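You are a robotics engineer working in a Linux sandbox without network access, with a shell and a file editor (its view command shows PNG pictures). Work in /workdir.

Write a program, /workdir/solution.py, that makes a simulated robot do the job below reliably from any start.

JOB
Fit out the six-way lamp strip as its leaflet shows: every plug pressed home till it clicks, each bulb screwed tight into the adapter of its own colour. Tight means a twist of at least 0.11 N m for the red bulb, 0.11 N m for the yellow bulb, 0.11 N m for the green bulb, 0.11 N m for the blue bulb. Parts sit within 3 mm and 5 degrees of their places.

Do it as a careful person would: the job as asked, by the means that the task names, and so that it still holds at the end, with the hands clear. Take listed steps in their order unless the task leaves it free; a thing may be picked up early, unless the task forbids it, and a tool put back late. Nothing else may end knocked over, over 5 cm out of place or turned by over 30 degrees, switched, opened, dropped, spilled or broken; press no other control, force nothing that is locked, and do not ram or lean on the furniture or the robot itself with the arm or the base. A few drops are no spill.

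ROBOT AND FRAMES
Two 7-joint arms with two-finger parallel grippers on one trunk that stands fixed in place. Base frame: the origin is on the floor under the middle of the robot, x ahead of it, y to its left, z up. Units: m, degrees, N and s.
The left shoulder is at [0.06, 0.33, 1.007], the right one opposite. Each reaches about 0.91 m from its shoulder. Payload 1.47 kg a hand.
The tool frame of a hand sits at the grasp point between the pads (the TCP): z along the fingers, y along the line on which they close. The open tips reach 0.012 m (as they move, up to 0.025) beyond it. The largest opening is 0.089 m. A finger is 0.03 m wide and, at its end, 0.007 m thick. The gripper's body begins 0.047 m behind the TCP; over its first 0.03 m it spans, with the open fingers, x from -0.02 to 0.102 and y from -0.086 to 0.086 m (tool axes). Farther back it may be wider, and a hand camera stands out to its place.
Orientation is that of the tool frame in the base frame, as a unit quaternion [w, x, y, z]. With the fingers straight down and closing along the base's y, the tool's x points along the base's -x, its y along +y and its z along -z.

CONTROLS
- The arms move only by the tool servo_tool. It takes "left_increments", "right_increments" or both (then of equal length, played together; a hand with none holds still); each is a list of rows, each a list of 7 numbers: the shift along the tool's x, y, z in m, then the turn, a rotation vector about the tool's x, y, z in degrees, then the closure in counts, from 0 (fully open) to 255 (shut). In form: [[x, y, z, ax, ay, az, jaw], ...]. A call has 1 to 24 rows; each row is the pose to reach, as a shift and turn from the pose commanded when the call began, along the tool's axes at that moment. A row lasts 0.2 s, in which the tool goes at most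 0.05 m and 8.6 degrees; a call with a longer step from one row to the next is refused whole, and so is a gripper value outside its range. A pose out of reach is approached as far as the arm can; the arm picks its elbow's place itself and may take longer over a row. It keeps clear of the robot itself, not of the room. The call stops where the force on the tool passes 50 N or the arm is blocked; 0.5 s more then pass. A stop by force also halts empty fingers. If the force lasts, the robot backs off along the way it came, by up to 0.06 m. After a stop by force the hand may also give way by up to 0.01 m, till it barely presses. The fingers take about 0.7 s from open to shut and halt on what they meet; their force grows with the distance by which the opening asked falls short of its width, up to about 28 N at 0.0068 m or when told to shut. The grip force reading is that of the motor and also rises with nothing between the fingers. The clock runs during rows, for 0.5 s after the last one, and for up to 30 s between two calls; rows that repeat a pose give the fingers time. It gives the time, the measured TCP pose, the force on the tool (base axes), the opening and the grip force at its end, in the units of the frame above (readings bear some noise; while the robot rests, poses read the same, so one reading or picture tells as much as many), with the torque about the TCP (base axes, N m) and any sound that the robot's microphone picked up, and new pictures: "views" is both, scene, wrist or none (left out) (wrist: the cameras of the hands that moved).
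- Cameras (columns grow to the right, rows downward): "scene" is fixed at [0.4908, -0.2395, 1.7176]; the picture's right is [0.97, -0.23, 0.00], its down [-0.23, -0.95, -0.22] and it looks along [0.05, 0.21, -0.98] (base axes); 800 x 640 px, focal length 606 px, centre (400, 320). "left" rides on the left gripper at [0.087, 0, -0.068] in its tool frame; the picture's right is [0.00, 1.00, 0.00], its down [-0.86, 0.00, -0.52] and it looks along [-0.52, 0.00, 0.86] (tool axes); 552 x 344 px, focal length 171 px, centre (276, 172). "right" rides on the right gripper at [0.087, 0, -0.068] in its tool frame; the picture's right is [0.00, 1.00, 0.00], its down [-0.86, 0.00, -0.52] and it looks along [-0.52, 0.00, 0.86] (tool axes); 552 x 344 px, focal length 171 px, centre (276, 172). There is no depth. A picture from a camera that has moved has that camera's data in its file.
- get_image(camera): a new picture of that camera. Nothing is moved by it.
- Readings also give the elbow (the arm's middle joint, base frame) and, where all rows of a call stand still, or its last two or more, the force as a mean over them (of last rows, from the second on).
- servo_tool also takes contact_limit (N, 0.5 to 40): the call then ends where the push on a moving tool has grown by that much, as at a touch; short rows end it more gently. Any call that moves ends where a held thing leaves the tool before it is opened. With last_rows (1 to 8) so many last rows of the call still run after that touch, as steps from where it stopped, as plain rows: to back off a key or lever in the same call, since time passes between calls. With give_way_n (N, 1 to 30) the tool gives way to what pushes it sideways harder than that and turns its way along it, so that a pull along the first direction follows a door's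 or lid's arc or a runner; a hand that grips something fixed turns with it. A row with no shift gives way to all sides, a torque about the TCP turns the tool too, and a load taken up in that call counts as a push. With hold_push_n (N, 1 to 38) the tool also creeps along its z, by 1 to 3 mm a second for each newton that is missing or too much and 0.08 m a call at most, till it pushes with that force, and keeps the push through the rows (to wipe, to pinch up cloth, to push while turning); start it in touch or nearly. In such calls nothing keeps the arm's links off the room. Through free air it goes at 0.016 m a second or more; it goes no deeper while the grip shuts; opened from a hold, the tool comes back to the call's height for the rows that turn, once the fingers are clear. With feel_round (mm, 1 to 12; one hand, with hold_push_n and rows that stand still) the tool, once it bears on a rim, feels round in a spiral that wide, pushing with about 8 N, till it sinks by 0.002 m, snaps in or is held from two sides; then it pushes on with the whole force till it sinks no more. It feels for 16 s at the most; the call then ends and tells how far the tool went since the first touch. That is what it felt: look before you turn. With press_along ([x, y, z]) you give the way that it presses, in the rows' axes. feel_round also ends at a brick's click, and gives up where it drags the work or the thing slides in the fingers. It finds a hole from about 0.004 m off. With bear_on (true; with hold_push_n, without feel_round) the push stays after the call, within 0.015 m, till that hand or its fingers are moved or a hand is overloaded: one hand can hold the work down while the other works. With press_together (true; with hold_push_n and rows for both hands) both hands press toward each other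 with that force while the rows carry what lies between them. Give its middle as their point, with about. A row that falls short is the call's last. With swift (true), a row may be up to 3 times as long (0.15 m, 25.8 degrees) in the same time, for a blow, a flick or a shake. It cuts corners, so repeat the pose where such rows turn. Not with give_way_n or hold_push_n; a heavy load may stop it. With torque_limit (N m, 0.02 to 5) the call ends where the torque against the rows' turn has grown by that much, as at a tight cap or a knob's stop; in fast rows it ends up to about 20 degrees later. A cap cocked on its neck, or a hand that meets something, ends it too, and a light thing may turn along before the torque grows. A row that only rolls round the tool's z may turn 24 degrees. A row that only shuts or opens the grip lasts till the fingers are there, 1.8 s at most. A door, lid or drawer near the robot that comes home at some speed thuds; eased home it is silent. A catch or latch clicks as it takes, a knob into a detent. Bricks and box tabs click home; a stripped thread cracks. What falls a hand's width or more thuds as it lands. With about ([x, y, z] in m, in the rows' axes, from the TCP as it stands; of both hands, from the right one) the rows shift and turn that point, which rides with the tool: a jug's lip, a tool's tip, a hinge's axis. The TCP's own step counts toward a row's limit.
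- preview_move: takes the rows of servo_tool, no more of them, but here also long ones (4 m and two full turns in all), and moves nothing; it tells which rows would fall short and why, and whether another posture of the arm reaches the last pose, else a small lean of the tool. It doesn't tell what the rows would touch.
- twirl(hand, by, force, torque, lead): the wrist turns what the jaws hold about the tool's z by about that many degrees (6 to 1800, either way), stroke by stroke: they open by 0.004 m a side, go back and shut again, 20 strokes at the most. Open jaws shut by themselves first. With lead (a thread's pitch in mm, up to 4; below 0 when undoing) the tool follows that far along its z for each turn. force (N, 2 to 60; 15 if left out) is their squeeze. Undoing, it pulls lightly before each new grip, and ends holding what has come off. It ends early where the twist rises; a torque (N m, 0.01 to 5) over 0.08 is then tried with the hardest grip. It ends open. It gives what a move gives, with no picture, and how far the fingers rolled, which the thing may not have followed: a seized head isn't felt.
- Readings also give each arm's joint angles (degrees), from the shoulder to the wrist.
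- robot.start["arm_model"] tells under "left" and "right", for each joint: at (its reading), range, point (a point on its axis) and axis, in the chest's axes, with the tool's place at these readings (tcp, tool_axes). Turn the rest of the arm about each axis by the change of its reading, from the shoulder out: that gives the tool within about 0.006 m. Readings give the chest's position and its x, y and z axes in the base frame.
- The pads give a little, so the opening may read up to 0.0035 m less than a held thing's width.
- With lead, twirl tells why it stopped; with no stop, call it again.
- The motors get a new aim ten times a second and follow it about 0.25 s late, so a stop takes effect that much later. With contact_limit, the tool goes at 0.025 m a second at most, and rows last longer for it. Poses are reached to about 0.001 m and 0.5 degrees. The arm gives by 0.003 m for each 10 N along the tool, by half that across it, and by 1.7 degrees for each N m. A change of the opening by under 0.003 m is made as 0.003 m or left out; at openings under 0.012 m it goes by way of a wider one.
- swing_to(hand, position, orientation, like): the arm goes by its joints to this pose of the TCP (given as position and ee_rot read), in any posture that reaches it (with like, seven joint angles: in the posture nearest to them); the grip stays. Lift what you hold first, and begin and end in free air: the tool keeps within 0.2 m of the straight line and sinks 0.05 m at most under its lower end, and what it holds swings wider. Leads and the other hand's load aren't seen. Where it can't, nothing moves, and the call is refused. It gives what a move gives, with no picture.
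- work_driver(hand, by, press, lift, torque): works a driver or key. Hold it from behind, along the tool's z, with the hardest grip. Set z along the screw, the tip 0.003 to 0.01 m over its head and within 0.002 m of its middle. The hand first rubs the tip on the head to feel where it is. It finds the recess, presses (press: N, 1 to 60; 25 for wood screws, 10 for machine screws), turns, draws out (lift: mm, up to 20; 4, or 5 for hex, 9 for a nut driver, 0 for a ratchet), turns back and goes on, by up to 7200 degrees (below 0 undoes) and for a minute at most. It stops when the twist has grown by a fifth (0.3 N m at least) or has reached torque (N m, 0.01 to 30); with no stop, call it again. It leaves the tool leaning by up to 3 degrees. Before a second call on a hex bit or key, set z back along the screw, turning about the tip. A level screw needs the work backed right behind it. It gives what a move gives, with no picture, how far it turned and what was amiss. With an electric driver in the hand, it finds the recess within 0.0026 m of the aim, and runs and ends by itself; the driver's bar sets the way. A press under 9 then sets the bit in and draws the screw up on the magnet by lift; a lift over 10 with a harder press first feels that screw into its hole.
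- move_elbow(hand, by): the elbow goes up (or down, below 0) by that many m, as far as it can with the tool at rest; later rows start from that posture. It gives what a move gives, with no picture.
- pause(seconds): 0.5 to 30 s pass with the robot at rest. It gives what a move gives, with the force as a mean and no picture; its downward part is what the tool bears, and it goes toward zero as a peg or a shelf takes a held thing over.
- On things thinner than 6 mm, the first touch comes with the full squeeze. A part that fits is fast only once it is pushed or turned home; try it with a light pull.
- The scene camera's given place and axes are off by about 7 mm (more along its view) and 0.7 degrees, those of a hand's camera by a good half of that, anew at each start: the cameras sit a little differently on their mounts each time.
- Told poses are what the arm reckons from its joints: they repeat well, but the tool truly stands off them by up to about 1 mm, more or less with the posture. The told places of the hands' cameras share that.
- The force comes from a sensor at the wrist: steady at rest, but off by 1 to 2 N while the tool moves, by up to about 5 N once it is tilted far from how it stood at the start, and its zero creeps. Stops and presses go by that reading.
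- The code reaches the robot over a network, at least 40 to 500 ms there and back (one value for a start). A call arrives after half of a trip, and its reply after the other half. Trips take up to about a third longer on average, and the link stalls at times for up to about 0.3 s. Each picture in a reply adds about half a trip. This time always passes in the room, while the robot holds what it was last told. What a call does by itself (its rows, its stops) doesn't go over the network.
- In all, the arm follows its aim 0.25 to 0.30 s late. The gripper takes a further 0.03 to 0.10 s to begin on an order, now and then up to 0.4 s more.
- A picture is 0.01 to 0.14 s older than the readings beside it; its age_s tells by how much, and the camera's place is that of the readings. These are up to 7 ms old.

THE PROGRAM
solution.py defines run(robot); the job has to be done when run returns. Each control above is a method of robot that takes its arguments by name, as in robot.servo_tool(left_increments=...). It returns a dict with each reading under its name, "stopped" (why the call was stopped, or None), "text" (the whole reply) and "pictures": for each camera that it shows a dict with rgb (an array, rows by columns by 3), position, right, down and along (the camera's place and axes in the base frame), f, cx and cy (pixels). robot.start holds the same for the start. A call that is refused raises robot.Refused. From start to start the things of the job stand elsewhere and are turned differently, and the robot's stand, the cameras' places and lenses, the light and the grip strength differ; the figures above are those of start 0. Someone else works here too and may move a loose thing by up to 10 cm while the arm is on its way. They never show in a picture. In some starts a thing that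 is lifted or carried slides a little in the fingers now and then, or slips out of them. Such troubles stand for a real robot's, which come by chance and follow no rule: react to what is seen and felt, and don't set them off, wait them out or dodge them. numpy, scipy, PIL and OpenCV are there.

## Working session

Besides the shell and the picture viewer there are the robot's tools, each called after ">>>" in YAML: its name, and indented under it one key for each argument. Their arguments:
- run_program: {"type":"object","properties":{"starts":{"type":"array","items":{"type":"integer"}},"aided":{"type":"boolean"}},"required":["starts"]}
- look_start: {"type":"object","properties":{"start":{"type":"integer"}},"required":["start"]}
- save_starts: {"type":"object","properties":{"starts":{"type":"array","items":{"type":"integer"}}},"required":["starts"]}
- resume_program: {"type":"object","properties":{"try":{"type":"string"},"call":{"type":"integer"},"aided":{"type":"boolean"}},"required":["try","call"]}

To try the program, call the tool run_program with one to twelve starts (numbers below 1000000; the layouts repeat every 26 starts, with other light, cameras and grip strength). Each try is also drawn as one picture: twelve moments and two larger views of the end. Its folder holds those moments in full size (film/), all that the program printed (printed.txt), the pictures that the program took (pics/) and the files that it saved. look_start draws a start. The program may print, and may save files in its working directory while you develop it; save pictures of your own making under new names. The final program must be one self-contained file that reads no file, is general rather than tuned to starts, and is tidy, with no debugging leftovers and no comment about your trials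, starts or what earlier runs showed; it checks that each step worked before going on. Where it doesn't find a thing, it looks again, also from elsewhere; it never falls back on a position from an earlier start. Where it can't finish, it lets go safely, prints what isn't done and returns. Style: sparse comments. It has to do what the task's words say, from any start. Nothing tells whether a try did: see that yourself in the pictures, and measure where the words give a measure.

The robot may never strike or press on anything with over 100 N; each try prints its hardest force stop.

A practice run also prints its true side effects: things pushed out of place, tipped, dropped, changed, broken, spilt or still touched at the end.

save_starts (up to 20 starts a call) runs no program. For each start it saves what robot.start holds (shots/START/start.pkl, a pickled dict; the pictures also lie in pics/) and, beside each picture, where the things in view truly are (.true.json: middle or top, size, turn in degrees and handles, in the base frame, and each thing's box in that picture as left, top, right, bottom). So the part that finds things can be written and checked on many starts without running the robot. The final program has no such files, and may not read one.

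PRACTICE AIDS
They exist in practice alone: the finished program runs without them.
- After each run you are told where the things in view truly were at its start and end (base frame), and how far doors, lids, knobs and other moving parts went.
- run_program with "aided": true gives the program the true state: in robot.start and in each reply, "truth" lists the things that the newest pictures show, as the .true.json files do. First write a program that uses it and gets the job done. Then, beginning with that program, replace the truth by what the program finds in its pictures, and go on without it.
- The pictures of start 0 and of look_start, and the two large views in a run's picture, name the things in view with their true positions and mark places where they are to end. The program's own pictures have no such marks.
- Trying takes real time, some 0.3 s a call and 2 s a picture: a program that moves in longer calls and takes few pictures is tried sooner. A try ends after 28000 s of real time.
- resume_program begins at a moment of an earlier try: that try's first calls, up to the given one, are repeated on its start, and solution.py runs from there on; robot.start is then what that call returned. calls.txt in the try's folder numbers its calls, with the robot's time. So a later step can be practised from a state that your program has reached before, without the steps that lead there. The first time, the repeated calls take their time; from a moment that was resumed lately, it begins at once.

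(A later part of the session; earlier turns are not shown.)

```bash
cd /workdir && cat src/h_cell.py src/g_plan.py
```

```text
# ---------------------------------------------------------------- looking and moving about

DOWN = np.diag([-1.0, 1, -1])


class Cell:
    """The robot, and what it knows of the bench and the parts."""

    def __init__(self, robot, parts):
        self.robot, self.parts = robot, parts
        self.readings = dict(robot.start)
        self.hands = [Hand(robot, name, self.readings) for name in ("left", "right")]
        self.mounts = {camera: np.zeros(6) for camera in ("left", "right", "scene")}
        self.bench, self.fitted, self.scene_is_clear = None, [], True
        self.views, self.gauge_views = [], []
        self.random = np.random.default_rng(0)

    def others(self, part=None):
        return [p for p in self.parts if p.pose and p is not part]

    def loose(self):
        return [p for p in self.parts if p not in self.fitted]

    def adapter(self, bulb):
        return next(p for p in self.parts if p.kind == "adapter" and p.colour == bulb.colour)

    def scenery(self, part=None):
        return self.bench.fixtures() + self.others(part)

    def obstacles(self, part=None):
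        columns = [Box(Pose(hand.chain.shoulder), np.array([-0.07, -0.07, -0.27]), np.array([0.07, 0.07, -0.08]))
                   for hand in self.hands]
        if not self.bench:
            return columns
        pins = [box for p in self.others(part) if not p.upright for box in p.pin_boxes()]
        return self.scenery(part) + pins + self.bench.surroundings() + columns

    def take_turn(self, hand):
        """Only one arm is over the bench at a time."""
        for other in self.hands:
            if other is not hand:
                self.park(other)

    def get_clear(self, hand, body):
        """Rise straight up from between things, so that the arm may swing."""
        rises = np.arange(0, 0.121, 0.01)
        room = body.room(hand.pose.p + np.outer(rises, EZ), [hand.pose.R] * len(rises), self.obstacles(), 0.02)
        if rise := rises[np.argmax(room > 0.006)]:
            hand.rise(rise)

    def go(self, hand, posture):
        body = Body(hand.gap, hand.load)
        self.get_clear(hand, body)
        for stride, rise in ((np.inf, 0), (1.0, 0), (0.7, 0.08)):
            route = hand.chain.route(hand.q, posture, body, self.obstacles(), bool(hand.load), stride, rise)
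            if route is None:
                break
            with suppress(NoWay):
                for hop in route:
                    hand.swing(hop)
                return
        raise NoWay("no clear way for the arm")

    def go_to_any(self, hand, poses, costs=0.0, then=None):
        poses = list(poses)
        q, cost = hand.chain.postures([(pose, pose) for pose in poses], hand.q, self.obstacles())
        cost += effort(hand.q, q) + np.reshape(costs, (-1, 1)) + (0 if then is None else effort(q, then))
        for k in np.argsort(cost, axis=None)[:5]:
            if np.isfinite(cost.flat[k]):
                with suppress(NoWay):
                    return self.go(hand, q.reshape(-1, 7)[k])
        raise NoWay("out of the arm's reach")

    def park(self, hand):
        if not hand.parked:
            side = np.sign(hand.chain.shoulder[1])
            spot = hand.chain.shoulder + 0.33 * heading(88 * side) + 0.09 * EZ
            self.go_to_any(hand, [Pose(spot, turn(EZ, 88 * side + by) @ DOWN) for by in range(-120, 121, 60)])
            hand.parked = True

    def aim_camera(self, hand, target, spots, then=None):
        """Bring the hand's camera to one of the spots, with the target in view above the fingers."""
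        sight = hand.lens.R @ unit([0, -0.25, 1])
        held = along(hand.lens.p, sight).inverse()
        poses = [along(spot, target - spot) @ level(0, 0, 0, roll) @ held for spot in spots for roll in range(0, 360, 30)]
        room = Body(hand.gap).room([p.p for p in poses], [p.R for p in poses], self.obstacles(), 0.02)
        clear = np.flatnonzero(room > 0.012)
        if not len(clear):
            raise NoWay("no room for the camera")
        self.take_turn(hand)
        self.go_to_any(hand, [poses[k] for k in clear], 0.25 * (clear // 12), then)

    def look_down(self, hand, target):
        inward = unit((hand.chain.shoulder - target) * [1, 1, 0])
        self.aim_camera(hand, target, [target + 0.24 * EZ + back * inward for back in (0.02, 0.08, 0.14)])

    def look(self, hand):
        view = hand.look(self.mounts[hand.name])
        held = [hand.load.moved(view.tool @ hand.load.pose)] if hand.load else []
        fit_bench([view], self.bench, self.mounts, self.others() + held, reaches=(4, 3, 2, 1.5, 1.5), free="arm")
        if view.matches < 15:
            view.place(self.mounts[hand.name])
        self.views = self.views[-3:] + [view]
        return view

    def overview(self):
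        for hand in self.hands:
            self.park(hand)
        return View(self.robot.get_image(camera="scene")["pictures"]["scene"], "scene", self.mounts["scene"])

    def sightings(self):
        """Pictures to seek the bench in: the scene camera's, then those of each hand held high."""
        for _ in range(2):
            yield self.overview()
        for ahead, hand in product((0.1, 0.25), self.hands):
            spot = hand.chain.shoulder * [1, 0.4, 1] + [0.33, 0, 0.2]
            with suppress(NoWay):
                self.aim_camera(hand, spot + [ahead, 0, -0.45], [spot])
                yield hand.look(self.mounts[hand.name])

    def set_up(self):
        for hand in self.hands:
            hand.jaw = 0.0
            hand.rise(max(hand.chain.shoulder[2] + 0.08 - hand.pose.p[2], 0))
        for view in self.sightings():
            if view.camera == "scene":
                self.gauge_views = [view]
            self.bench = find_bench(view)
            if self.bench:
                with suppress(Setback):
                    self.gauge(min(self.hands, key=lambda hand: np.linalg.norm(hand.chain.shoulder - self.bench.rack.p)))
                    break
        else:
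            raise Setback("the rack and the strip are not in sight")
        scene = self.gauge_views[0]
        self.scene_is_clear = scene.matches > 150 and scene.pose.local(self.bench.rack.p)[2] / scene.f < 2.3 * MM
        self.recognise(self.gauge_views, self.parts)
        self.search()

    def gauge(self, hand):
        """Fit the bench and the cameras' mounts to pictures of the bench between the wide open fingers."""
        if any(view.camera == hand.name for view in self.gauge_views):
            return
        hand.set_gap(FULL_GAP)
        first, views = len(self.gauge_views) == 1, []
        ends = sorted((-0.1, 0.1), key=lambda x: np.linalg.norm(self.bench.rack.at([x, 0, 0]) - hand.pose.p))
        for x, y in ((ends[0], 0.07), (ends[1], 0.07), (0, 0.14), (ends[0], 0.14), (0, 0.02)):
            with suppress(NoWay):
                self.look_down(hand, self.bench.rack.at([x, y, 0]))
                views.append(hand.look(self.mounts[hand.name]))
            if len(views) > 1:
                mounts = {**self.mounts, hand.name: seek_fingers(views)}
                bench = shift_bench(views, self.bench) if first else self.bench
                bench, mounts = fit_bench(views, bench, mounts, self.others(), reaches=(9, 7, 5, 3, 2, 1.5))
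                if sum(v.matches for v in views) > 100 and np.max([v.finger_matches for v in views], 0).min() > 0.6:
                    break
        else:
            raise Setback("the hand's camera does not make out the bench and the fingers")
        if first:
            told, shown = self.gauge_views[0].told, shift_bench(self.gauge_views, bench)
            mounts["scene"] = (told.inverse() @ bench.strip @ shown.strip.inverse() @ told).as_nudge()
        self.gauge_views += views
        self.bench, self.mounts = fit_bench(self.gauge_views, bench, mounts, self.others(), reaches=(6, 4, 3, 2, 1.5, 1.5))
        self.views = views

    def keyed_sites(self):
        """Places where a plug's pins can only stand one way."""
        return ([self.bench.rack @ Pose(p) for p in SLOTS]
                + [self.bench.strip @ level(*(p - depth * EZ), SOCKET_TURN) for p in SOCKETS for depth in (0.004, SOCKET_DEPTH)])

    def sites(self, part):
        """Places made for a part to stand in."""
        if part.shape.pins:
            return self.keyed_sites() + [self.bench.rack @ Pose(p) for p in HOLES]
        return ([self.bench.rack @ Pose(p - HOLE_DEPTH * EZ) for p in HOLES]
                + [p.mouth(turned) for p in self.fitted if p.kind == "adapter" for turned in (0, 360, THREAD_TURN)])

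    def recognise(self, views, wanted, near=None):
        """Place the wanted parts by these pictures, the surest first, no two in one spot."""
        settled = [p for p in self.others() if p not in wanted]
        solids, options = self.bench.fixtures() + settled, {}
        for part in wanted:
            if part.name not in options:
                options[part.name] = [c for v in views for c in candidates(v, part, self.bench, settled, self.sites(part), near)]
            options[part.name] += [part] * bool(part.pose)
        found = [refine(views, c, self.bench, solids) for guesses in options.values() for c in distinct(guesses, 9)]
        before = {part: part.pose for part in wanted}
        for part in wanted:
            part.pose = None
        for best in sorted(found, key=lambda c: -c.score):
            free = [p for p in wanted if p.name == best.name and not p.pose]
            if free and best.score > 0.45 and not any(clash(best, p) for p in self.others()):
                part = min(free, key=lambda p: np.linalg.norm(before[p].p - best.pose.p) if before[p] else 1)
                self.settle(part, best.pose, before[part])

    def settle(self, part, pose, before):
        """Take a new pose for the part, keeping what is still known of its pins."""
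        keyed = [site for site in self.keyed_sites() if same_place(site, pose)]
        if not (before and same_place(before, pose)):
            part.inspected = part.pins_known = False
        if keyed or part.pins_known:
            pose, part.pins_known = along(pose.p, pose.z, (keyed[0] if keyed else before).R[:, 0]), True
        part.pose = pose

    def survey(self):
        """Find all loose parts anew."""
        self.views = []
        if self.scene_is_clear:
            self.recognise([self.overview()], self.loose())
        self.search()

    def tour(self):
        """Pictures of the bench's four quarters from the hands' cameras."""
        for x, y in ((-0.2, -0.05), (-0.17, 0.15), (0.2, -0.05), (0.17, 0.15)):
            target = self.bench.rack.at([x, y, 0])
            hand = min(self.hands, key=lambda hand: np.linalg.norm(hand.chain.shoulder - target))
            self.gauge(hand)
            with suppress(NoWay):
                self.look_down(hand, target)
                yield self.look(hand)

    def search(self):
        """Look with the hands' cameras for what the scene camera does not show well."""
        if not self.scene_is_clear:
            self.recognise(list(self.tour()), self.loose())
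        views = self.tour()
        while (missing := [p for p in self.parts if not p.pose]) and (view := next(views, None)):
            self.recognise([view], missing)

    def review(self, part):
        """Refit the part and its neighbours to the latest pictures; raise if one of them has gone."""
        for p in self.others():
            if p in self.fitted or np.linalg.norm(p.centre - part.centre) > 0.15:
                continue
            solids = self.scenery(p)
            if in_sight(self.views[-1], p, solids) > (0.4 if p is part else 0.8):
                found = refine(self.views, p, self.bench, solids)
                if not is_there(self.views[-1], found, solids):
                    raise Setback(f"the {p.name} is not where it was")
                p.pose = found.pose

    def inspect(self, hand, part, then):
        """Look closely at a part from two sides, which for a lying plug also shows how its pins are turned."""
        target = part.pose.at((0.015 if part.shape.pins else 0.04) * EZ)
        inward = unit((hand.chain.shoulder - target) * [1, 1, 0])
        footward = inward if part.upright else -unit(part.pose.z * [1, 1, 0])
        side = np.cross(EZ, footward)
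        self.views = []
        for sign in sorted((-1, 1), key=lambda s: -s * side @ (hand.pose.p - target)):
            ways = [EZ + 0.35 * sign * side + 0.35 * part.shape.pins * footward + lean * inward for lean in (0, 0.3, 0.6)]
            spots = [target + (far + 0.03 * part.upright) * unit(way) for way in ways for far in (0.14, 0.18)]
            self.aim_camera(hand, target, sorted(spots, key=lambda s: self.hidden(s, part)), then)
            self.look(hand)
        expected = part.pose
        self.recognise(self.views, [part], part.centre)
        if not part.pose:
            raise Setback(f"the {part.name} is not where it was")
        self.review(part)
        part.inspected = np.linalg.norm(part.pose.p - expected.p) < 0.025
        if part.shape.pins and not part.upright:
            part.pose, part.pins_known = pin_turn(self.views, part, self.scenery(part))[0], True

    def hidden(self, eye, part):
        line = np.linspace(part.pose.at(part.shape.foot / 2 * EZ), eye, 20)
        return clearance(line, 0, self.scenery(part), 0.005) < 0.002
# ---------------------------------------------------------------- planning

# A slant is the angle between the fingers and the part's axis; below zero the camera is on the foot's side.
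TOP_SLANTS = (0, 12, -12, 24, -24, 36, -36)
SIDE_SLANTS = (58, 66, 74, 50, 82, -50, -66, -78)
STEM_SLANTS = (-66, -58, -74, -82, -50)
ANY_SLANTS = (90, -90, 78, -78, 102, -102, 66, -66, 114, -114, 50, -50, 126, -126)
# How far the fingertips reach past the part's axis, and the risk of that.
FIRM_DEPTHS = ((0.0105, 0), (0.0065, 0.4), (0.003, 1.6))
ANY_DEPTHS = (*FIRM_DEPTHS, (0, 2.2), (-0.003, 3.2))
APPROACH, LIFT, HOVER, ENOUGH_ROOM = 0.05, 0.046, 0.011, 0.006


def loose_gap(load):
    return min(load.width + 0.007, FULL_GAP)


def room_at(body, tools, solids, advances):
    p, R = np.array([t.p for t in tools]), np.array([t.R for t in tools])
    return np.min([body.room(p + by * R[:, :, 2], R, solids, ENOUGH_ROOM) for by in advances], 0)


def side_holds(part, slants, depths=FIRM_DEPTHS, heights=None):
    """Ways to hold a part across its axis: the part posed in the tool frame, and a cost."""
    shape = part.shape
    for slant, (k, height), (depth, risk) in product(slants, enumerate(heights or shape.holds), depths):
        axis = turn(EY, -slant) @ -EZ
        cost = 0.25 * k + risk + 0.008 * abs(abs(slant) - abs(slants[0]))
        yield part.moved(along((tip_reach(2 * shape.radius) - depth) * EZ - height * axis, axis, EY)), cost


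def end_holds(part):
    """Ways to hold a part from end to end, for where no finger fits beside it."""
    shape = part.shape
    skews, dip = ((0,), 0) if shape.pins else ((0, -12, 12), 12)
    for sign, skew, offset, (depth, risk) in product((1, -1), skews, (0, -0.007, 0.007), ((0.012, 0.8), (0.007, 1.4))):
        axis = turn(EZ, skew) @ turn(EX, -sign * dip) @ (sign * EY)
        middle = offset * EX + (tip_reach(shape.top - shape.foot) - depth) * EZ
        load = part.moved(along(middle - (shape.top + shape.foot) / 2 * axis, axis))
        yield load.moved(load.pose.shifted(-load.span.mean() * EY)), risk + 0.04 * abs(skew) + 60 * abs(offset)


def grasps(part, load, solids):
    """Clear tool poses that give this hold: (cost, tool, opening, roll about the part's axis)."""
    frame = part.pose if part.upright else along(part.pose.p, part.pose.z, np.cross(EZ, part.pose.z))
    rolls = range(0, 360, 15 if part.upright else 10)
    tools = {roll: frame @ level(0, 0, 0, roll) @ load.pose.inverse() for roll in rolls}
    tools = {roll: tool for roll, tool in tools.items() if tool.z[2] < -0.6 and abs(tool.R[2, 1]) < 0.66}
    best = {}
    for opening in {min(load.width + 2 * play, FULL_GAP) for play in (0.006, 0.004, 0.0025) if tools}:
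        growth = tip_reach(load.width) - tip_reach(opening)
        room = np.minimum(room_at(gripper(opening), tools.values(), solids, (growth, -0.02)), (opening - load.width) / 2)
        for (roll, tool), r in zip(tools.items(), room):
            cost = 4 * shortfall(r, ENOUGH_ROOM) + 1.5 * tool.R[2, 1] ** 2
            if r > 0.0005 and cost < best.get(roll, [np.inf])[0]:
                best[roll] = (cost, tool, opening, roll)
    return sorted(best.values(), key=lambda g: g[0])


class Goal:
    """Places for a part. depth: how far it goes in; keyed: it fits only as given or half a turn on;
    sweep: how far it has to turn there, either way."""

    def __init__(self, sites, holds, depth, keyed=False, sweep=0):
        self.sites, self.holds, self.depth, self.keyed, self.sweep = sites, holds, depth, keyed, sweep
        self.lying = any(site.z[2] < 0.9 for site in sites)

    def seats(self, load, solids):
        """Clear tool poses that put the part there: (cost, tool, the part's pose, its roll)."""
        body, seats = gripper(loose_gap(load), fine=False), []
        for site in self.sites:
            ways = [(site @ level(0, 0, 0, roll), roll) for roll in range(0, 360, 15)]
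            ways = [(pose @ load.pose.inverse(), pose, roll) for pose, roll in ways]
            if self.lying:
                ways = [min(ways, key=lambda w: w[0].z[2])]
            room = room_at(body, [w[0] for w in ways], solids, [0])
            room = np.min([np.roll(room, k) for k in range(-(self.sweep // 15), self.sweep // 15 + 1)], 0)
            seats += [(3 * shortfall(r, ENOUGH_ROOM), *way) for r, way in zip(room, ways) if r > 0.0005]
        return seats

    def station(self, tool, site):
        """The hover pose, then the poses that the arm has to reach."""
        return [tool.shifted((self.depth + HOVER) * EZ), tool] + [about(site.p, site.z, k * self.sweep) @ tool
                                                        for k in (-1, 1) if self.sweep]


def within_reach(hand, options, count):
    """The best few options, judged also by how far out the wrist is."""
    spans = [np.linalg.norm(o[1].at(-0.247 * EZ) - hand.chain.shoulder) for o in options]
    ranked = sorted((o[0] + 12 * max(span - 0.62, 0.36 - span, 0) + 0.3 * o[1].z[:2] @ unit(hand.chain.shoulder - o[1].p)[:2], k)
                    for k, (o, span) in enumerate(zip(options, spans)) if 0.2 < span < 0.725)
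    return [options[k] for _, k in ranked[:count]]


class Plan:
    def __init__(self, cost, hand, part, tool, opening, posture, goal):
        self.cost, self.hand, self.part, self.goal = cost, hand, part, goal
        self.tool, self.opening, self.posture = tool, opening, posture


def plan_move(part, goal, hands, solids, luck):
    """The cheapest way to take a part that also lets the same hand put it at the goal, or None."""
    ways = []
    for load, cost in goal.holds:
        picks = grasps(part, load, solids)
        if picks:
            ways.append((cost + picks[0][0] + load.stem_hidden + luck(), load, picks))
    best = None
    for least, load, picks in sorted(ways, key=lambda w: w[0]):
        if best and best.cost < least + 0.8:
            break
        seats = goal.seats(load, solids)
        for hand in hands:
            near_seats, near_picks = within_reach(hand, seats, 16), within_reach(hand, picks, 24 if part.upright else 3)
            if not (near_seats and near_picks):
                continue
            q_pick, pick_cost = hand.chain.postures([(g[1] @ Pose(-APPROACH * EZ), g[1]) for g in near_picks], hand.q, solids)
            q_seat, seat_cost = hand.chain.postures([goal.station(*s[1:3]) for s in near_seats], hand.q, solids)
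            pick_cost += np.array([[g[0] + luck()] for g in near_picks]) + 0.3 * effort(hand.q, q_pick)
            seat_cost += np.array([[s[0]] for s in near_seats])
            carry = np.array([[np.linalg.norm(g[1].p - s[1].p) + (np.inf if goal.keyed and (g[3] - s[3]) % 180 else 0)
                               for s in near_seats] for g in near_picks])
            total = pick_cost + (seat_cost + carry[:, None, :, None] + effort(q_pick[:, :, None, None], q_seat)).min((2, 3))
            i, k = np.unravel_index(total.argmin(), total.shape)
            whole = total[i, k] + least - picks[0][0] + 0.5 * hand.parked
            if whole < (best.cost if best else np.inf):
                best = Plan(whole, hand, part, *near_picks[i][1:3], q_pick[i, k], goal)
    return best


def plan_turning(part, hands, solids, luck):
    """The best grip from above for turning a part to and fro where it stands, or None."""
    ways = [(cost + 40 / sweep + luck(), sweep, load) for load, cost in side_holds(part, TOP_SLANTS)
            for sweep in (75, 45, 30, 15)]
    best = None
    for least, sweep, load in sorted(ways, key=lambda w: w[0]):
        if best and best.cost < least + 0.8:
            break
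        goal = Goal([part.pose], [], 0, sweep=sweep)
        seats = goal.seats(load, solids)
        for hand in hands:
            if near := within_reach(hand, seats, 16):
                stations = [[s[1] @ Pose(-APPROACH * EZ), *goal.station(*s[1:3])[1:]] for s in near]
                q, cost = hand.chain.postures(stations, hand.q, solids)
                cost += least + np.array([[s[0]] for s in near]) + 0.3 * effort(hand.q, q) + 0.5 * hand.parked
                i, k = np.unravel_index(cost.argmin(), cost.shape)
                if cost[i, k] < (best.cost if best else np.inf):
                    best = Plan(cost[i, k], hand, part, near[i][1], loose_gap(load), q[i, k], goal)
    return best
```

```bash
cd /workdir && cat src/i_handling.py
```

```text
# ---------------------------------------------------------------- handling

# The twist to aim for and the least to accept; both leave room for the sensor's noise above the 0.11 N m asked.
TIGHT, TIGHT_ENOUGH = 0.15, 0.13


def hole_goal(cell, part):
    sites = [cell.bench.rack @ Pose(p - (0 if part.shape.pins else HOLE_DEPTH) * EZ) for p in HOLES]
    free = [s for s in sites if clearance(s.p + np.outer([0.02, 0.045], EZ), 0.026, cell.others(part), 0.01) > 0
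            and not (part.pose and np.linalg.norm(s.p - part.pose.p) < 0.008)]
    return Goal(free, side_holds(part, TOP_SLANTS if part.pose and part.upright else SIDE_SLANTS),
                PIN_LENGTH if part.shape.pins else HOLE_DEPTH)


def mouth_goal(cell, part):
    return Goal([cell.adapter(part).mouth()], side_holds(part, TOP_SLANTS if part.upright else STEM_SLANTS), THREAD_DEPTH)


def socket_goal(cell, part):
    homes = [cell.bench.strip @ level(*(SOCKETS[k] - SOCKET_DEPTH * EZ), SOCKET_TURN) for k in part.sockets]
    free = [h for h in homes if all(np.linalg.norm(h.p - p.pose.p) > 0.025 for p in cell.others(part))]
    return Goal(free, side_holds(part, TOP_SLANTS), PIN_LENGTH + SOCKET_DEPTH - 0.005, keyed=True, sweep=30)


def rest_goal(cell, part, others=None):
    """The roomiest places to lay a part down on the rack, away from its holes."""
    shape, rack = part.shape, cell.bench.rack
    others = cell.others(part) if others is None else others
    sites = [laid(part, rack.at([x + way * (shape.grip - (shape.top + shape.foot) / 2), y, shape.radius]),
                  bearing(way * rack.R[:, 0])).pose
             for x, y, way in product((-0.156, 0, 0.156), (-0.03 if shape.pins else -0.012, 0.03), (1, -1))]
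    axis = np.outer(np.linspace(shape.foot + 0.01, shape.top - 0.01, 4), EZ)
    room = clearance(np.array([site.at(axis) for site in sites]), shape.radius, others, 0.03)
    return Goal([site for site, r in zip(sites, room) if r > max(0.008, room.max() - 0.006)],
                [*side_holds(part, ANY_SLANTS, ANY_DEPTHS), *end_holds(part)], 0.014)


def freeing_goal(cell, part):
    """As rest_goal, held squarely and near the foot, so that the plug comes up level even if its pins drag."""
    return Goal(rest_goal(cell, part).sites, side_holds(part, (90, -90), heights=[0.028]), 0.014)


def holding(hand):
    return -0.006 < hand.gap - hand.load.width < 0.003


def centred(load):
    """The load once the jaws have drawn it to their middle."""
    shape, pose = load.shape, load.pose
    if load.endwise:
        return load.moved(pose.shifted(-load.span.mean() * EY))
    centre = load.centre * [1, 0, 1]
    axis = unit(centre - pose.p if load.kind == "bulb" else pose.z * [1, 0, 1])
    return load.moved(along(centre - shape.grip * axis, axis, pose.R[:, 0]))


def secure(hand):
    """Whether the pads still bear on the load's full width."""
    x, _, z = hand.load.pose.at(np.outer(np.linspace(*hand.load.shape.waist, 20), EZ)).T
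    return ((np.abs(x) < 0.013) & (z < tip_reach(hand.gap) + 0.001)).mean() > 0.12


def grasp(cell, plan):
    """Shut the fingers on the part where it is. Gives the arm's drift there."""
    hand, part = plan.hand, plan.part
    planned = part.moved(part.pose)
    cell.take_turn(hand)
    hand.set_gap(plan.opening)
    cell.go(hand, plan.posture)
    view = cell.look(hand)
    cell.review(part)
    swivel = Rotation.align_vectors([part.pose.z], [planned.pose.z])[0].as_matrix()
    tool = Pose(part.centre + swivel @ (plan.tool.p - planned.centre), swivel @ plan.tool.R)
    if np.linalg.norm(tool.p - plan.tool.p) > 0.012:
        raise Setback(f"the {part.name} has moved")
    aim = view.drift.inverse() @ tool
    hand.move(aim @ Pose(-APPROACH * EZ))
    hand.follow([aim @ Pose(-back * EZ) for back in np.linspace(APPROACH - 0.004, 0, 11)] + [aim], contact_limit=6)
    if np.linalg.norm(hand.pose.p - aim.p) < 0.004:
        hand.set_gap(0)
    hand.load = centred(part.moved((view.drift @ hand.pose).inverse() @ part.pose))
    if hand.jaw < 255 or not holding(hand):
        hand.load = None
        hand.set_gap(plan.opening)
        hand.move(hand.aim @ Pose(-APPROACH * EZ), 0.01)
        raise Setback(f"the fingers did not get hold of the {part.name}")
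    hand.part, part.pose, cell.views = part, None, []
    return view.drift


def pick(cell, plan):
    hand, name = plan.hand, plan.part.name
    # A standing part may be caught in a thread or a socket, and must then not be pulled at.
    care = {"contact_limit": 7} if plan.part.upright else {}
    grasp(cell, plan)
    lifted = hand.aim.shifted(LIFT * EZ)
    if not any(hand.move(lifted, 0.002, **care) for _ in range(4)):
        put_down_here(cell, hand)
        raise Setback(f"something holds the {name} down")
    plan.part.turned, plan.part.stuck = 0.0, False
    check_load(cell, hand)
    if not (plan.goal.lying or secure(hand)):
        put_down_here(cell, hand)
        raise Setback(f"the {name} was sliding out of the fingers")


def check_load(cell, hand):
    """Measure how the part sits in the hand. Gives the arm's drift."""
    if not holding(hand):
        raise Setback(f"the {hand.load.name} slipped from the fingers")
    view = cell.look(hand)
    if hand.load.endwise:
        return view.drift
    seen = fit_load(view, hand.load)
    # Seen from its top, a plug's depth and lean show less exactly than they are known from the grasp.
    slack = 0.004 if seen.shape.pins and hand.load.pose.z[2] < -0.75 else 0
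    if seen.score > 0.35 and np.linalg.norm(seen.tip - hand.load.tip) > slack:
        hand.load.pose = seen.pose
    return view.drift


def bring(cell, hand, goal):
    """Bring the load above one of the goal's sites. Gives the pose it is to have there."""
    solids = cell.obstacles()
    seats = [s for s in goal.seats(hand.load, solids) if not goal.keyed or s[3] % 180 == 0]
    seats = within_reach(hand, seats, 30)
    if seats:
        q, cost = hand.chain.postures([goal.station(*s[1:3]) for s in seats], hand.q, solids)
        cost += effort(hand.q, q) + np.array([[s[0] + np.linalg.norm(s[1].p - hand.pose.p)] for s in seats])
        for i, k in zip(*np.unravel_index(np.argsort(cost, axis=None)[:5], cost.shape)):
            if np.isfinite(cost[i, k]):
                with suppress(NoWay):
                    cell.go(hand, q[i, k])
                    return seats[i][2]
    raise NoWay(f"no way to bring the {hand.load.name} to its place")


def carry(cell, hand, goal):
    """As bring, but again if the load shifts on the way. Also gives the arm's drift at the site."""
    for _ in range(3):
        before = hand.load.moved(hand.load.pose)
        pose, drift = bring(cell, hand, goal), check_load(cell, hand)
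        if angle_between(before.pose.z, hand.load.pose.z) < 8 and np.linalg.norm(before.centre - hand.load.centre) < 0.007:
            return pose, drift
    raise Setback(f"the {hand.load.name} keeps sliding in the fingers")


def lower(hand, seat, gently_at, last=-0.004):
    """Go down to the seat until something is felt, slowly near the given heights. Gives the height left."""
    hand.ease()
    height, poses = (hand.aim.p - seat.p)[2], []
    while not poses or height > last and len(poses) < 24:
        above = min([height - h - 0.0035 for h in gently_at if h - 0.004 < height] + [1])
        height -= np.clip(above, 0.0012, 0.005)
        poses.append(seat.shifted(height * EZ))
    hand.follow(poses, contact_limit=3)
    return (hand.pose.p - seat.p)[2]


def let_go(cell, hand, pose):
    shape = hand.load.shape
    hand.set_gap(loose_gap(hand.load))
    hand.part.pose, hand.part, hand.load, cell.views = pose, None, None, []
    hand.rise(shape.top - shape.grip + 0.028)


def put_down_here(cell, hand):
    hand.part.inspected = False
    low = hand.aim.shifted((cell.bench.table + hand.load.shape.radius - hand.aim.at(hand.load.centre)[2]) * EZ)
    for _ in range(3):
        if lower(hand, low, []) < 0 or hand.readings["stopped"]:
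            break
    let_go(cell, hand, hand.pose @ hand.load.pose)


def lay_down(cell, hand, goal):
    pose, drift = carry(cell, hand, goal)
    hand.part.rests, hand.part.inspected = hand.part.rests + 1, False
    lower(hand, drift.inverse() @ pose @ hand.load.pose.inverse(), [0], -0.006)
    let_go(cell, hand, pose)


def probes(load, pose, seat, heights):
    """Shifts at which to try a hole, in mm. heights: how high the tries so far have stopped."""
    side = seat.R[:, 1]
    outward = unit(np.cross(side, EZ))
    if load.shape.pins:
        yield from [k * 2.4 * pose.R[:, 0] for k in (0, 1, -1, 2, -2)] + [k * outward for k in (4, -4, 7, -7)]
        return
    yield from (0 * side, 4 * outward, -4 * outward, 3 * side, -3 * side)
    # A bulb's tapered foot sinks the deeper the nearer it is to the hole's middle.
    yield 0.65 * ((heights[2] - heights[1]) * outward + (heights[4] - heights[3]) * side) / MM
    yield from (9 * outward, -9 * outward)


def set_in(cell, hand, goal):
    """Stand the load in a hole, trying beside it where its foot catches on the rim. Gives its pose there."""
    pose, drift = carry(cell, hand, goal)
    seat, heights = drift.inverse() @ pose @ hand.load.pose.inverse(), []
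    for shift in probes(hand.load, pose, seat, heights):
        heights.append(lower(hand, seat.shifted(shift * MM), [goal.depth, 0]))
        felt = hand.readings["stopped"] or hand.load.shape.pins
        if felt and heights[-1] < 0.45 * goal.depth:
            return pose
        hand.rise(max(0.004, seat.p[2] + goal.depth + 0.003 - hand.pose.p[2]))
        if not felt:
            break
    hand.rise(0.01)
    raise Setback(f"the {hand.load.name} does not go in")


def stand_up(cell, hand, goal):
    let_go(cell, hand, set_in(cell, hand, goal))


def find_holes(hand, home):
    """Twist the plug on the socket's floor, at one spot after another, until its pins drop in."""
    def height():
        return (hand.pose @ hand.load.pose).p[2] - home.p[2]

    for x, y in ((0, 0), (0, -3), (0, 3), (3, 0), (-3, 0)):
        seat = home @ level(x * MM, y * MM, 0, 20) @ hand.load.pose.inverse()
        hand.move(seat.shifted((PIN_LENGTH + 0.005) * EZ))
        floor = lower(hand, seat, [PIN_LENGTH, PIN_LENGTH - 0.004], PIN_LENGTH - 0.008)
        for limit in (0.06, 0.08, 0.1):
            angles = np.arange(0, max(41 - clockwise(seat, hand.pose), 3), 2)[:24]
            free = hand.press(5, angles, torque_limit=limit, give_way_n=2)
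            if not free or height() < floor - 0.0025:
                hand.press(9, [-2, -4, -6, -6, -6, -6], torque_limit=0.1, give_way_n=2)
                if height() < floor - 0.0035 or height() < PIN_LENGTH - 0.0045:
                    return True
            if free:
                break
        hand.rise(PIN_LENGTH + 0.005 - height())
    return False


def plug_in(cell, hand, goal):
    part, (pose, drift) = hand.part, carry(cell, hand, goal)
    if not find_holes(hand, drift.inverse() @ pose):
        part.pins_known = False
        raise Setback(f"the pins of the {part.name} do not find their holes")
    for force in (26, 32, 38):
        hand.press(force, np.clip(-15 * hand.twist(), -5, 5) * np.minimum(np.arange(1, 9) / 2, 1), give_way_n=3)
        if hand.heard("snap"):
            let_go(cell, hand, pose)
            return cell.fitted.append(part)
    hand.rise(goal.depth + HOVER)
    raise Setback(f"the {part.name} did not click")


class Turner:
    """Turns a standing bulb stroke by stroke. What the wrist reads at no twist changes as the hand
    goes round, so that reading is noted whenever the jaws are open."""

    def __init__(self, hand, sweep):
        self.hand, self.sweep, self.middle = hand, sweep, hand.pose
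        self.centre = self.middle.at(hand.load.centre)
        self.idle = [(0.0, hand.twist())]

    @property
    def angle(self):
        return clockwise(self.middle, self.hand.pose)

    def zero(self, angles):
        noted, twists = np.transpose(self.idle)
        known = heading(noted) + EZ
        return (heading(angles) + EZ) @ np.linalg.solve(known.T @ known + 0.003 * np.eye(3), known.T @ twists)

    def twist(self):
        return self.hand.twist() - self.zero(self.angle)

    def release(self):
        """Open the jaws. Gives the twist that they bore."""
        held = self.hand.twist()
        self.hand.set_gap(loose_gap(self.hand.load))
        self.idle.append((self.angle, self.hand.twist()))
        return held - (self.hand.twist() + self.zero(self.angle)) / 2

    def go_round(self, angle, sunk):
        self.hand.move((about(self.centre, EZ, -angle) @ self.middle).shifted(-sunk * EZ))
        self.idle.append((self.angle, self.hand.twist()))

    def run_down(self, push):
        """Turn to the end of the stroke. False if the bulb resists before."""
        for _ in range(6):
            left = self.sweep - self.angle
            if left < 3:
                break
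            angles = np.linspace(0, left, 1 + int(np.ceil(left / 6.5)))[1:]
            wander = self.zero(self.angle + angles) - self.zero(self.angle)
            count = max(2, np.cumprod(np.abs(wander) < 0.04).sum())
            limit = 0.06 + max(wander[:count].max(), 0)
            if not self.hand.press(push, angles[:count], torque_limit=limit, give_way_n=2) or self.twist() > 0.06:
                return False
        return True

    def tighten(self):
        """Turn on in small steps until the twist is there. False if the bulb still runs freely."""
        step = 2
        while self.angle < self.sweep and self.twist() < TIGHT:
            poses = [about(self.centre, EZ, -step * t) @ self.hand.aim for t in (0.5, 1, 1, 1)]
            if not self.hand.follow(poses) or self.angle > 36 - self.sweep and self.twist() < 0.04:
                break
            step = np.clip(80 * (TIGHT - self.twist()) + 0.8, 1, 6)
        return self.twist() > 0.04


def screw_in(cell, plan):
    hand, part, sweep = plan.hand, plan.part, plan.goal.sweep
    drift = grasp(cell, plan)
    stand = along(hand.pose.at(hand.load.centre) - part.shape.grip * EZ, EZ)
    hand.load.pose = hand.pose.inverse() @ stand
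    turner, at_first, resists, twist = Turner(hand, sweep), part.turned, False, 0

    def sunk():
        return THREAD_LEAD * max(min(part.turned, THREAD_TURN) - at_first, 0) / 360

    try:
        turner.release()
        turner.go_round(sweep, 0)
        for _ in range(8 + int(0.6 * THREAD_TURN / sweep)):
            turner.go_round(-sweep, sunk())
            hand.set_gap(0)
            if not holding(hand):
                break
            resists = turner.tighten() if resists else not turner.run_down(3 + 3 * min(part.tries, 2))
            part.turned += turner.angle + sweep
            twist = turner.release()
            if twist > TIGHT_ENOUGH or part.turned > 1.5 * THREAD_TURN:
                break
    finally:
        let_go(cell, hand, drift @ stand.shifted(-sunk() * EZ))
    if twist <= TIGHT_ENOUGH:
        raise Setback(f"the {part.name} does not get tight")
    if part.turned < 0.8 * THREAD_TURN and not part.stuck:
        part.stuck = True
        raise Setback(f"the {part.name} got stiff too early")
    cell.fitted.append(part)


def unload(cell, hand):
    """Put down what the hand still holds: in a hole, on the rack, or else where it is."""
    for goal, action in ((hole_goal, stand_up), (rest_goal, lay_down)):
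        if hand.load and holding(hand):
            with suppress(Setback):
                action(cell, hand, goal(cell, hand.part))
    if hand.load and holding(hand):
        put_down_here(cell, hand)
    hand.part = hand.load = None
```

```bash
cd /workdir && cat src/j_job.py src/f_hand.py; cat exp/t42.py
```

```text
# ---------------------------------------------------------------- the job

# The leaflet's steps: kind, colour and the sockets (from the left) that the part may go in.
LEAFLET = [[("night light", "lilac", (1, 4))] * 2,
           [("adapter", "red", (0,)), ("adapter", "yellow", (2,)), ("adapter", "green", (3,)), ("adapter", "blue", (5,))],
           [("bulb", "red", (0,))], [("bulb", "yellow", (2,))], [("bulb", "green", (3,))], [("bulb", "blue", (5,))]]
MOST_SETBACKS, MOST_MOVES = 7, 14


def in_mouth(cell, part):
    """Whether this is a bulb that stands in its adapter and has not yet proved to spin without catching."""
    return (part.kind == "bulb" and part.upright and part.turned < 1.5 * THREAD_TURN
            and np.linalg.norm(part.pose.p - cell.adapter(part).mouth(THREAD_TURN / 2).p) < 0.011)


def snagged(cell):
    """The lying plugs whose pins reach into the rack or the strip."""
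    return [p for p in cell.others() if p.shape.pins and not p.upright
            and min(box.distance(p.tip) for box in cell.bench.fixtures()) < -0.004]


def moves(cell, part, aside=False):
    """What can be done with a part: (cost, plan, action). aside: it only has to get out of the way."""
    solids = cell.obstacles(part)

    def luck():
        return cell.random.uniform(0, part.tries)

    if in_mouth(cell, part):
        plan = plan_turning(part, cell.hands, solids, luck)
        return [(plan.cost, plan, None)] if plan else []
    hole, rest = (hole_goal, stand_up), (rest_goal, lay_down)
    ways = [(6 if part.upright else 2, *hole)]
    if part.rests < 2 + part.tries:
        ways.append(((7 if part.upright else 4.5) + 2 * part.rests, *rest))
    if part in snagged(cell):
        ways.append((-4, freeing_goal, lay_down))
    if part.kind == "bulb" and not aside:
        ways.append((0, mouth_goal, stand_up))
    elif part.upright and not aside:
        ways += [(0, socket_goal, plug_in)] if part.pins_known else [(1, *rest), (5, socket_goal, plug_in)]
    found = []
    for detour, goal, action in sorted(ways, key=lambda way: way[0]):
        if all(detour + 0.8 < move[0] for move in found):
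            if plan := plan_move(part, goal(cell, part), cell.hands, solids, luck):
                found.append((plan.cost + detour, plan, action))
    return found


def is_in_the_way(cell, other, part, aside):
    if np.linalg.norm(other.centre - part.centre) < 0.1:
        return True
    pose, other.pose = other.pose, None
    helps = moves(cell, part, aside)
    other.pose = pose
    return bool(helps)


def next_move(cell, parts, aside):
    """The best move for one of the parts or, if they are hemmed in, for a loose neighbour."""
    found = []
    for part in sorted(parts, key=lambda p: not p.upright):
        if all(move[0] > 2.8 for move in found):
            found += [(cost + part.tries, *move) for cost, *move in moves(cell, part, aside)]
    loose = [p for p in cell.others() if p not in cell.fitted + parts]
    for other in sorted(loose, key=lambda p: min(np.linalg.norm(p.centre - q.centre) for q in parts)):
        if not found and any(is_in_the_way(cell, other, part, aside) for part in parts):
            found = moves(cell, other, aside=True)
    if not found:
        raise Setback("no way to take the " + " or the ".join(p.name for p in parts))
    return min(found, key=lambda move: move[0])[1:]


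def advance(cell, parts, aside):
    plan, action = next_move(cell, parts, aside)
    part = plan.part
    try:
        cell.gauge(plan.hand)
        if not part.inspected:
            cell.inspect(plan.hand, part, plan.posture)
            found = part.inspected and moves(cell, part, aside or part not in parts)
            if not found:
                return
            plan, action = min(found, key=lambda move: move[0])[1:]
            cell.gauge(plan.hand)
        if action:
            pick(cell, plan)
            action(cell, plan.hand, plan.goal)
        else:
            screw_in(cell, plan)
    except Setback:
        part.tries += 1
        raise


def at_the_brink(cell):
    """The lying bulbs that a short roll would take off the table."""
    def margin(bulb):
        roll = np.outer([-1, 1], unit(np.cross(EZ, bulb.pose.z)))
        bearings = np.vstack([bulb.centre + 0.03 * roll, bulb.pose.at(0.005 * EZ) + 0.018 * roll])
        return (cell.bench.rack.local(bearings)[:, :2] - TABLE_CORNER).min()

    return sorted((p for p in cell.others() if p.kind == "bulb" and not p.upright and margin(p) < 0.005), key=margin)[:1]


def boxed_in(cell):
    """The parts lying before the strip that will be hard to take once it is full."""
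    plugs = [Part("adapter", "", cell.bench.strip @ Pose(p - SOCKET_DEPTH * EZ)) for p in SOCKETS]
    full = plugs + [Part("bulb", "", plugs[p.sockets[0]].mouth()) for p in cell.parts if p.kind == "bulb"]
    stuck = [p for p in cell.others() if not p.upright and cell.bench.rack.local(p.centre)[1] > RACK_HALF[1]]

    def comes_free(part):
        solids = cell.bench.fixtures() + cell.bench.surroundings() + full + [p for p in stuck if p is not part]
        plan = plan_move(part, rest_goal(cell, part, []), cell.hands, solids, lambda: 0)
        return plan and plan.cost < 4.5

    while free := next(filter(comes_free, stuck), None):
        stuck.remove(free)
    return stuck


def recover(cell):
    for hand in cell.hands:
        unload(cell, hand)
    cell.survey()


def kit():
    steps = [[Part(kind, colour) for kind, colour, _ in step] for step in LEAFLET]
    for step, entries in zip(steps, LEAFLET):
        for part, (_, _, sockets) in zip(step, entries):
            part.sockets = sockets
    return steps


def complete(cell, to_do, size, aside=False):
    """Work on the parts that to_do gives until there are none or it has gone wrong too often."""
    setbacks, unsure = 0, False
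    for _ in range(MOST_MOVES * size):
        try:
            if unsure:
                recover(cell)
            pending, unsure = to_do(), False
            if not pending:
                return True
            if not any(p.pose for p in pending):
                raise Setback("not found: " + ", ".join(p.name for p in pending))
            advance(cell, [p for p in pending if p.pose], aside)
        except Setback as setback:
            print(setback)
            setbacks, unsure = setbacks + 1, True
            if setbacks > (2 if aside else MOST_SETBACKS + size):
                break
    return False


def work(cell, steps):
    for ill_placed in (at_the_brink, snagged, boxed_in):
        if not (cell.fitted or complete(cell, lambda: ill_placed(cell), 1, aside=True)):
            recover(cell)
    return all(complete(cell, lambda: [p for p in step if p not in cell.fitted], len(step)) for step in steps)


def run(robot):
    steps = kit()
    cell = Cell(robot, sum(steps, []))
    try:
        cell.set_up()
        work(cell, steps)
    except Setback as setback:
        print(setback)
    for hand in cell.hands:
        with suppress(Setback):
            unload(cell, hand)
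            cell.park(hand)
    left = [p.name for p in cell.loose()]
    print("Not done: " + ", ".join(left) if left else "The lamp strip is fitted out.")
class Setback(Exception):
    """A step did not work; the job looks again and goes on."""


class NoWay(Setback):
    pass


class Hand:
    def __init__(self, robot, name, readings):
        self.robot, self.name, self.readings = robot, name, readings
        self.chain = Chain(robot.start, name)
        self.aim, self.jaw = self.pose, self.counts(self.gap)
        self.lens = self.pose.inverse() @ View(robot.start["pictures"][name], name).told
        self.part = self.load = None
        self.parked = self.pressing = False

    def read(self, what):
        return np.array(self.readings[f"{self.name}_{what}"])

    @property
    def pose(self):
        return Pose(self.read("position"), Rotation.from_quat(np.roll(self.read("ee_rot"), -1)).as_matrix())

    @property
    def q(self):
        return np.radians(self.read("joint angles"))

    @property
    def gap(self):
        return float(self.read("finger_gap"))

    @staticmethod
    def counts(gap):
        return float(np.clip(255 * (1 - gap / FULL_GAP), 0, 255))

    def call(self, control, goal=None, **arguments):
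        """Run a control. True if it ran to its end and, given a goal, came there."""
        try:
            reply = getattr(self.robot, control)(**arguments)
        except self.robot.Refused as refusal:
            raise NoWay(f"a move was refused: {refusal}") from None
        self.readings.update(reply)
        arrived = not reply["stopped"] and (goal is None or np.linalg.norm(self.pose.p - goal.p) < 0.005)
        self.aim = goal if arrived and goal else self.pose
        return arrived

    def follow(self, poses, **options):
        self.ease()
        steps = [self.aim.inverse() @ pose for pose in poses]
        rows = [[*s.p, *Rotation.from_matrix(s.R).as_rotvec(degrees=True), self.jaw] for s in steps]
        return self.call("servo_tool", poses[-1], views="none",
                         **{f"{self.name}_increments": np.array(rows).tolist()}, **options)

    def move(self, goal, step=0.03, **options):
        self.ease()
        shift, twist = goal.p - self.aim.p, Rotation.from_matrix(goal.R @ self.aim.R.T).as_rotvec()
        count = int(min(24, 1 + max(np.linalg.norm(shift) / step, np.linalg.norm(twist) / 0.13)))
        return self.follow([Pose(self.aim.p + t * shift, spin(t * twist) @ self.aim.R)
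                            for t in np.arange(1, count + 1) / count], **options)

    def press(self, force, angles, **options):
        """Push along the load's axis while turning it clockwise about that axis."""
        down = -self.load.pose.z
        rows = [[0, 0, 0, *(down * a), self.jaw] for a in angles]
        self.pressing = self.call("servo_tool", views="none", about=self.load.centre.tolist(), hold_push_n=force,
                                  press_along=down.tolist(), **{f"{self.name}_increments": np.array(rows).tolist()},
                                  **options)
        return self.pressing

    def ease(self):
        """Take back a push, which else lingers in the commanded pose."""
        if self.pressing:
            self.press(1, [0] * (4 + int(np.linalg.norm(self.read("force")) / 4)), give_way_n=1)
            self.pressing = False

    def twist(self):
        """The torque with which the load resists a clockwise turn about its axis."""
        axis, lever = self.pose.R @ self.load.pose.z, self.pose.R @ self.load.centre
        return axis @ (self.read("wrist_torque") - np.cross(lever, self.read("force")))

    def heard(self, sound):
        return any(line.startswith("heard") and sound in line for line in self.readings["text"].splitlines())

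    def rise(self, by):
        self.ease()
        return self.move(self.aim.shifted(by * EZ), 0.02)

    def set_gap(self, gap):
        self.ease()
        if abs(self.counts(gap) - self.jaw) > 1:
            self.jaw = self.counts(gap)
            self.follow([self.aim])

    def swing(self, q):
        p, R, _ = self.chain.tool(q[None])
        self.ease()
        self.parked = False
        if not self.call("swing_to", Pose(p[0], R[0]), hand=self.name, position=p[0].tolist(),
                         orientation=np.roll(Rotation.from_matrix(R[0]).as_quat(), 1).tolist(),
                         like=np.degrees(q).tolist()):
            raise Setback("the arm was held up")

    def look(self, mount):
        picture = self.robot.get_image(camera=self.name)["pictures"][self.name]
        return View(picture, self.name, mount, self.lens.inverse(), self.gap)
from off import *
if len(sys.argv)>2: exec(open(sys.argv[2]).read())
data=pickle.load(open('/workdir/tmp/bulbs2.pkl','rb')); res={}
def sl(p): z=p.pose.z; return np.degrees(np.arctan2(z[0],-z[2]))
rng=np.random.default_rng(0); k=0
data=[d for i,d in enumerate(data) if d[3]<6 and (d[2]>30 or i%4==0)]
for f,r,ref,q in data[int(sys.argv[1])::2]:
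    v,S,parts,load=rec(r); load=load.moved(about(load.centre,EY,sl(load)-ref)@load.pose); assert abs(sl(load)-ref)<1
    for by in (0,rng.choice([-18,18])):
        e=sl(fit_load(v,load.moved(about(load.centre,EY,by)@load.pose)))-ref
        res.setdefault((ref>30,abs(by)),[]).append(abs(e))
        if abs(e)>7 and by==0: print('false',f[2:3],f[-2:],r['n'],load.colour,round(ref),by,round(e))
for k,v in sorted(res.items()): print(k,len(v),np.percentile(v,[50,90]),(np.array(v)>7).sum())
```

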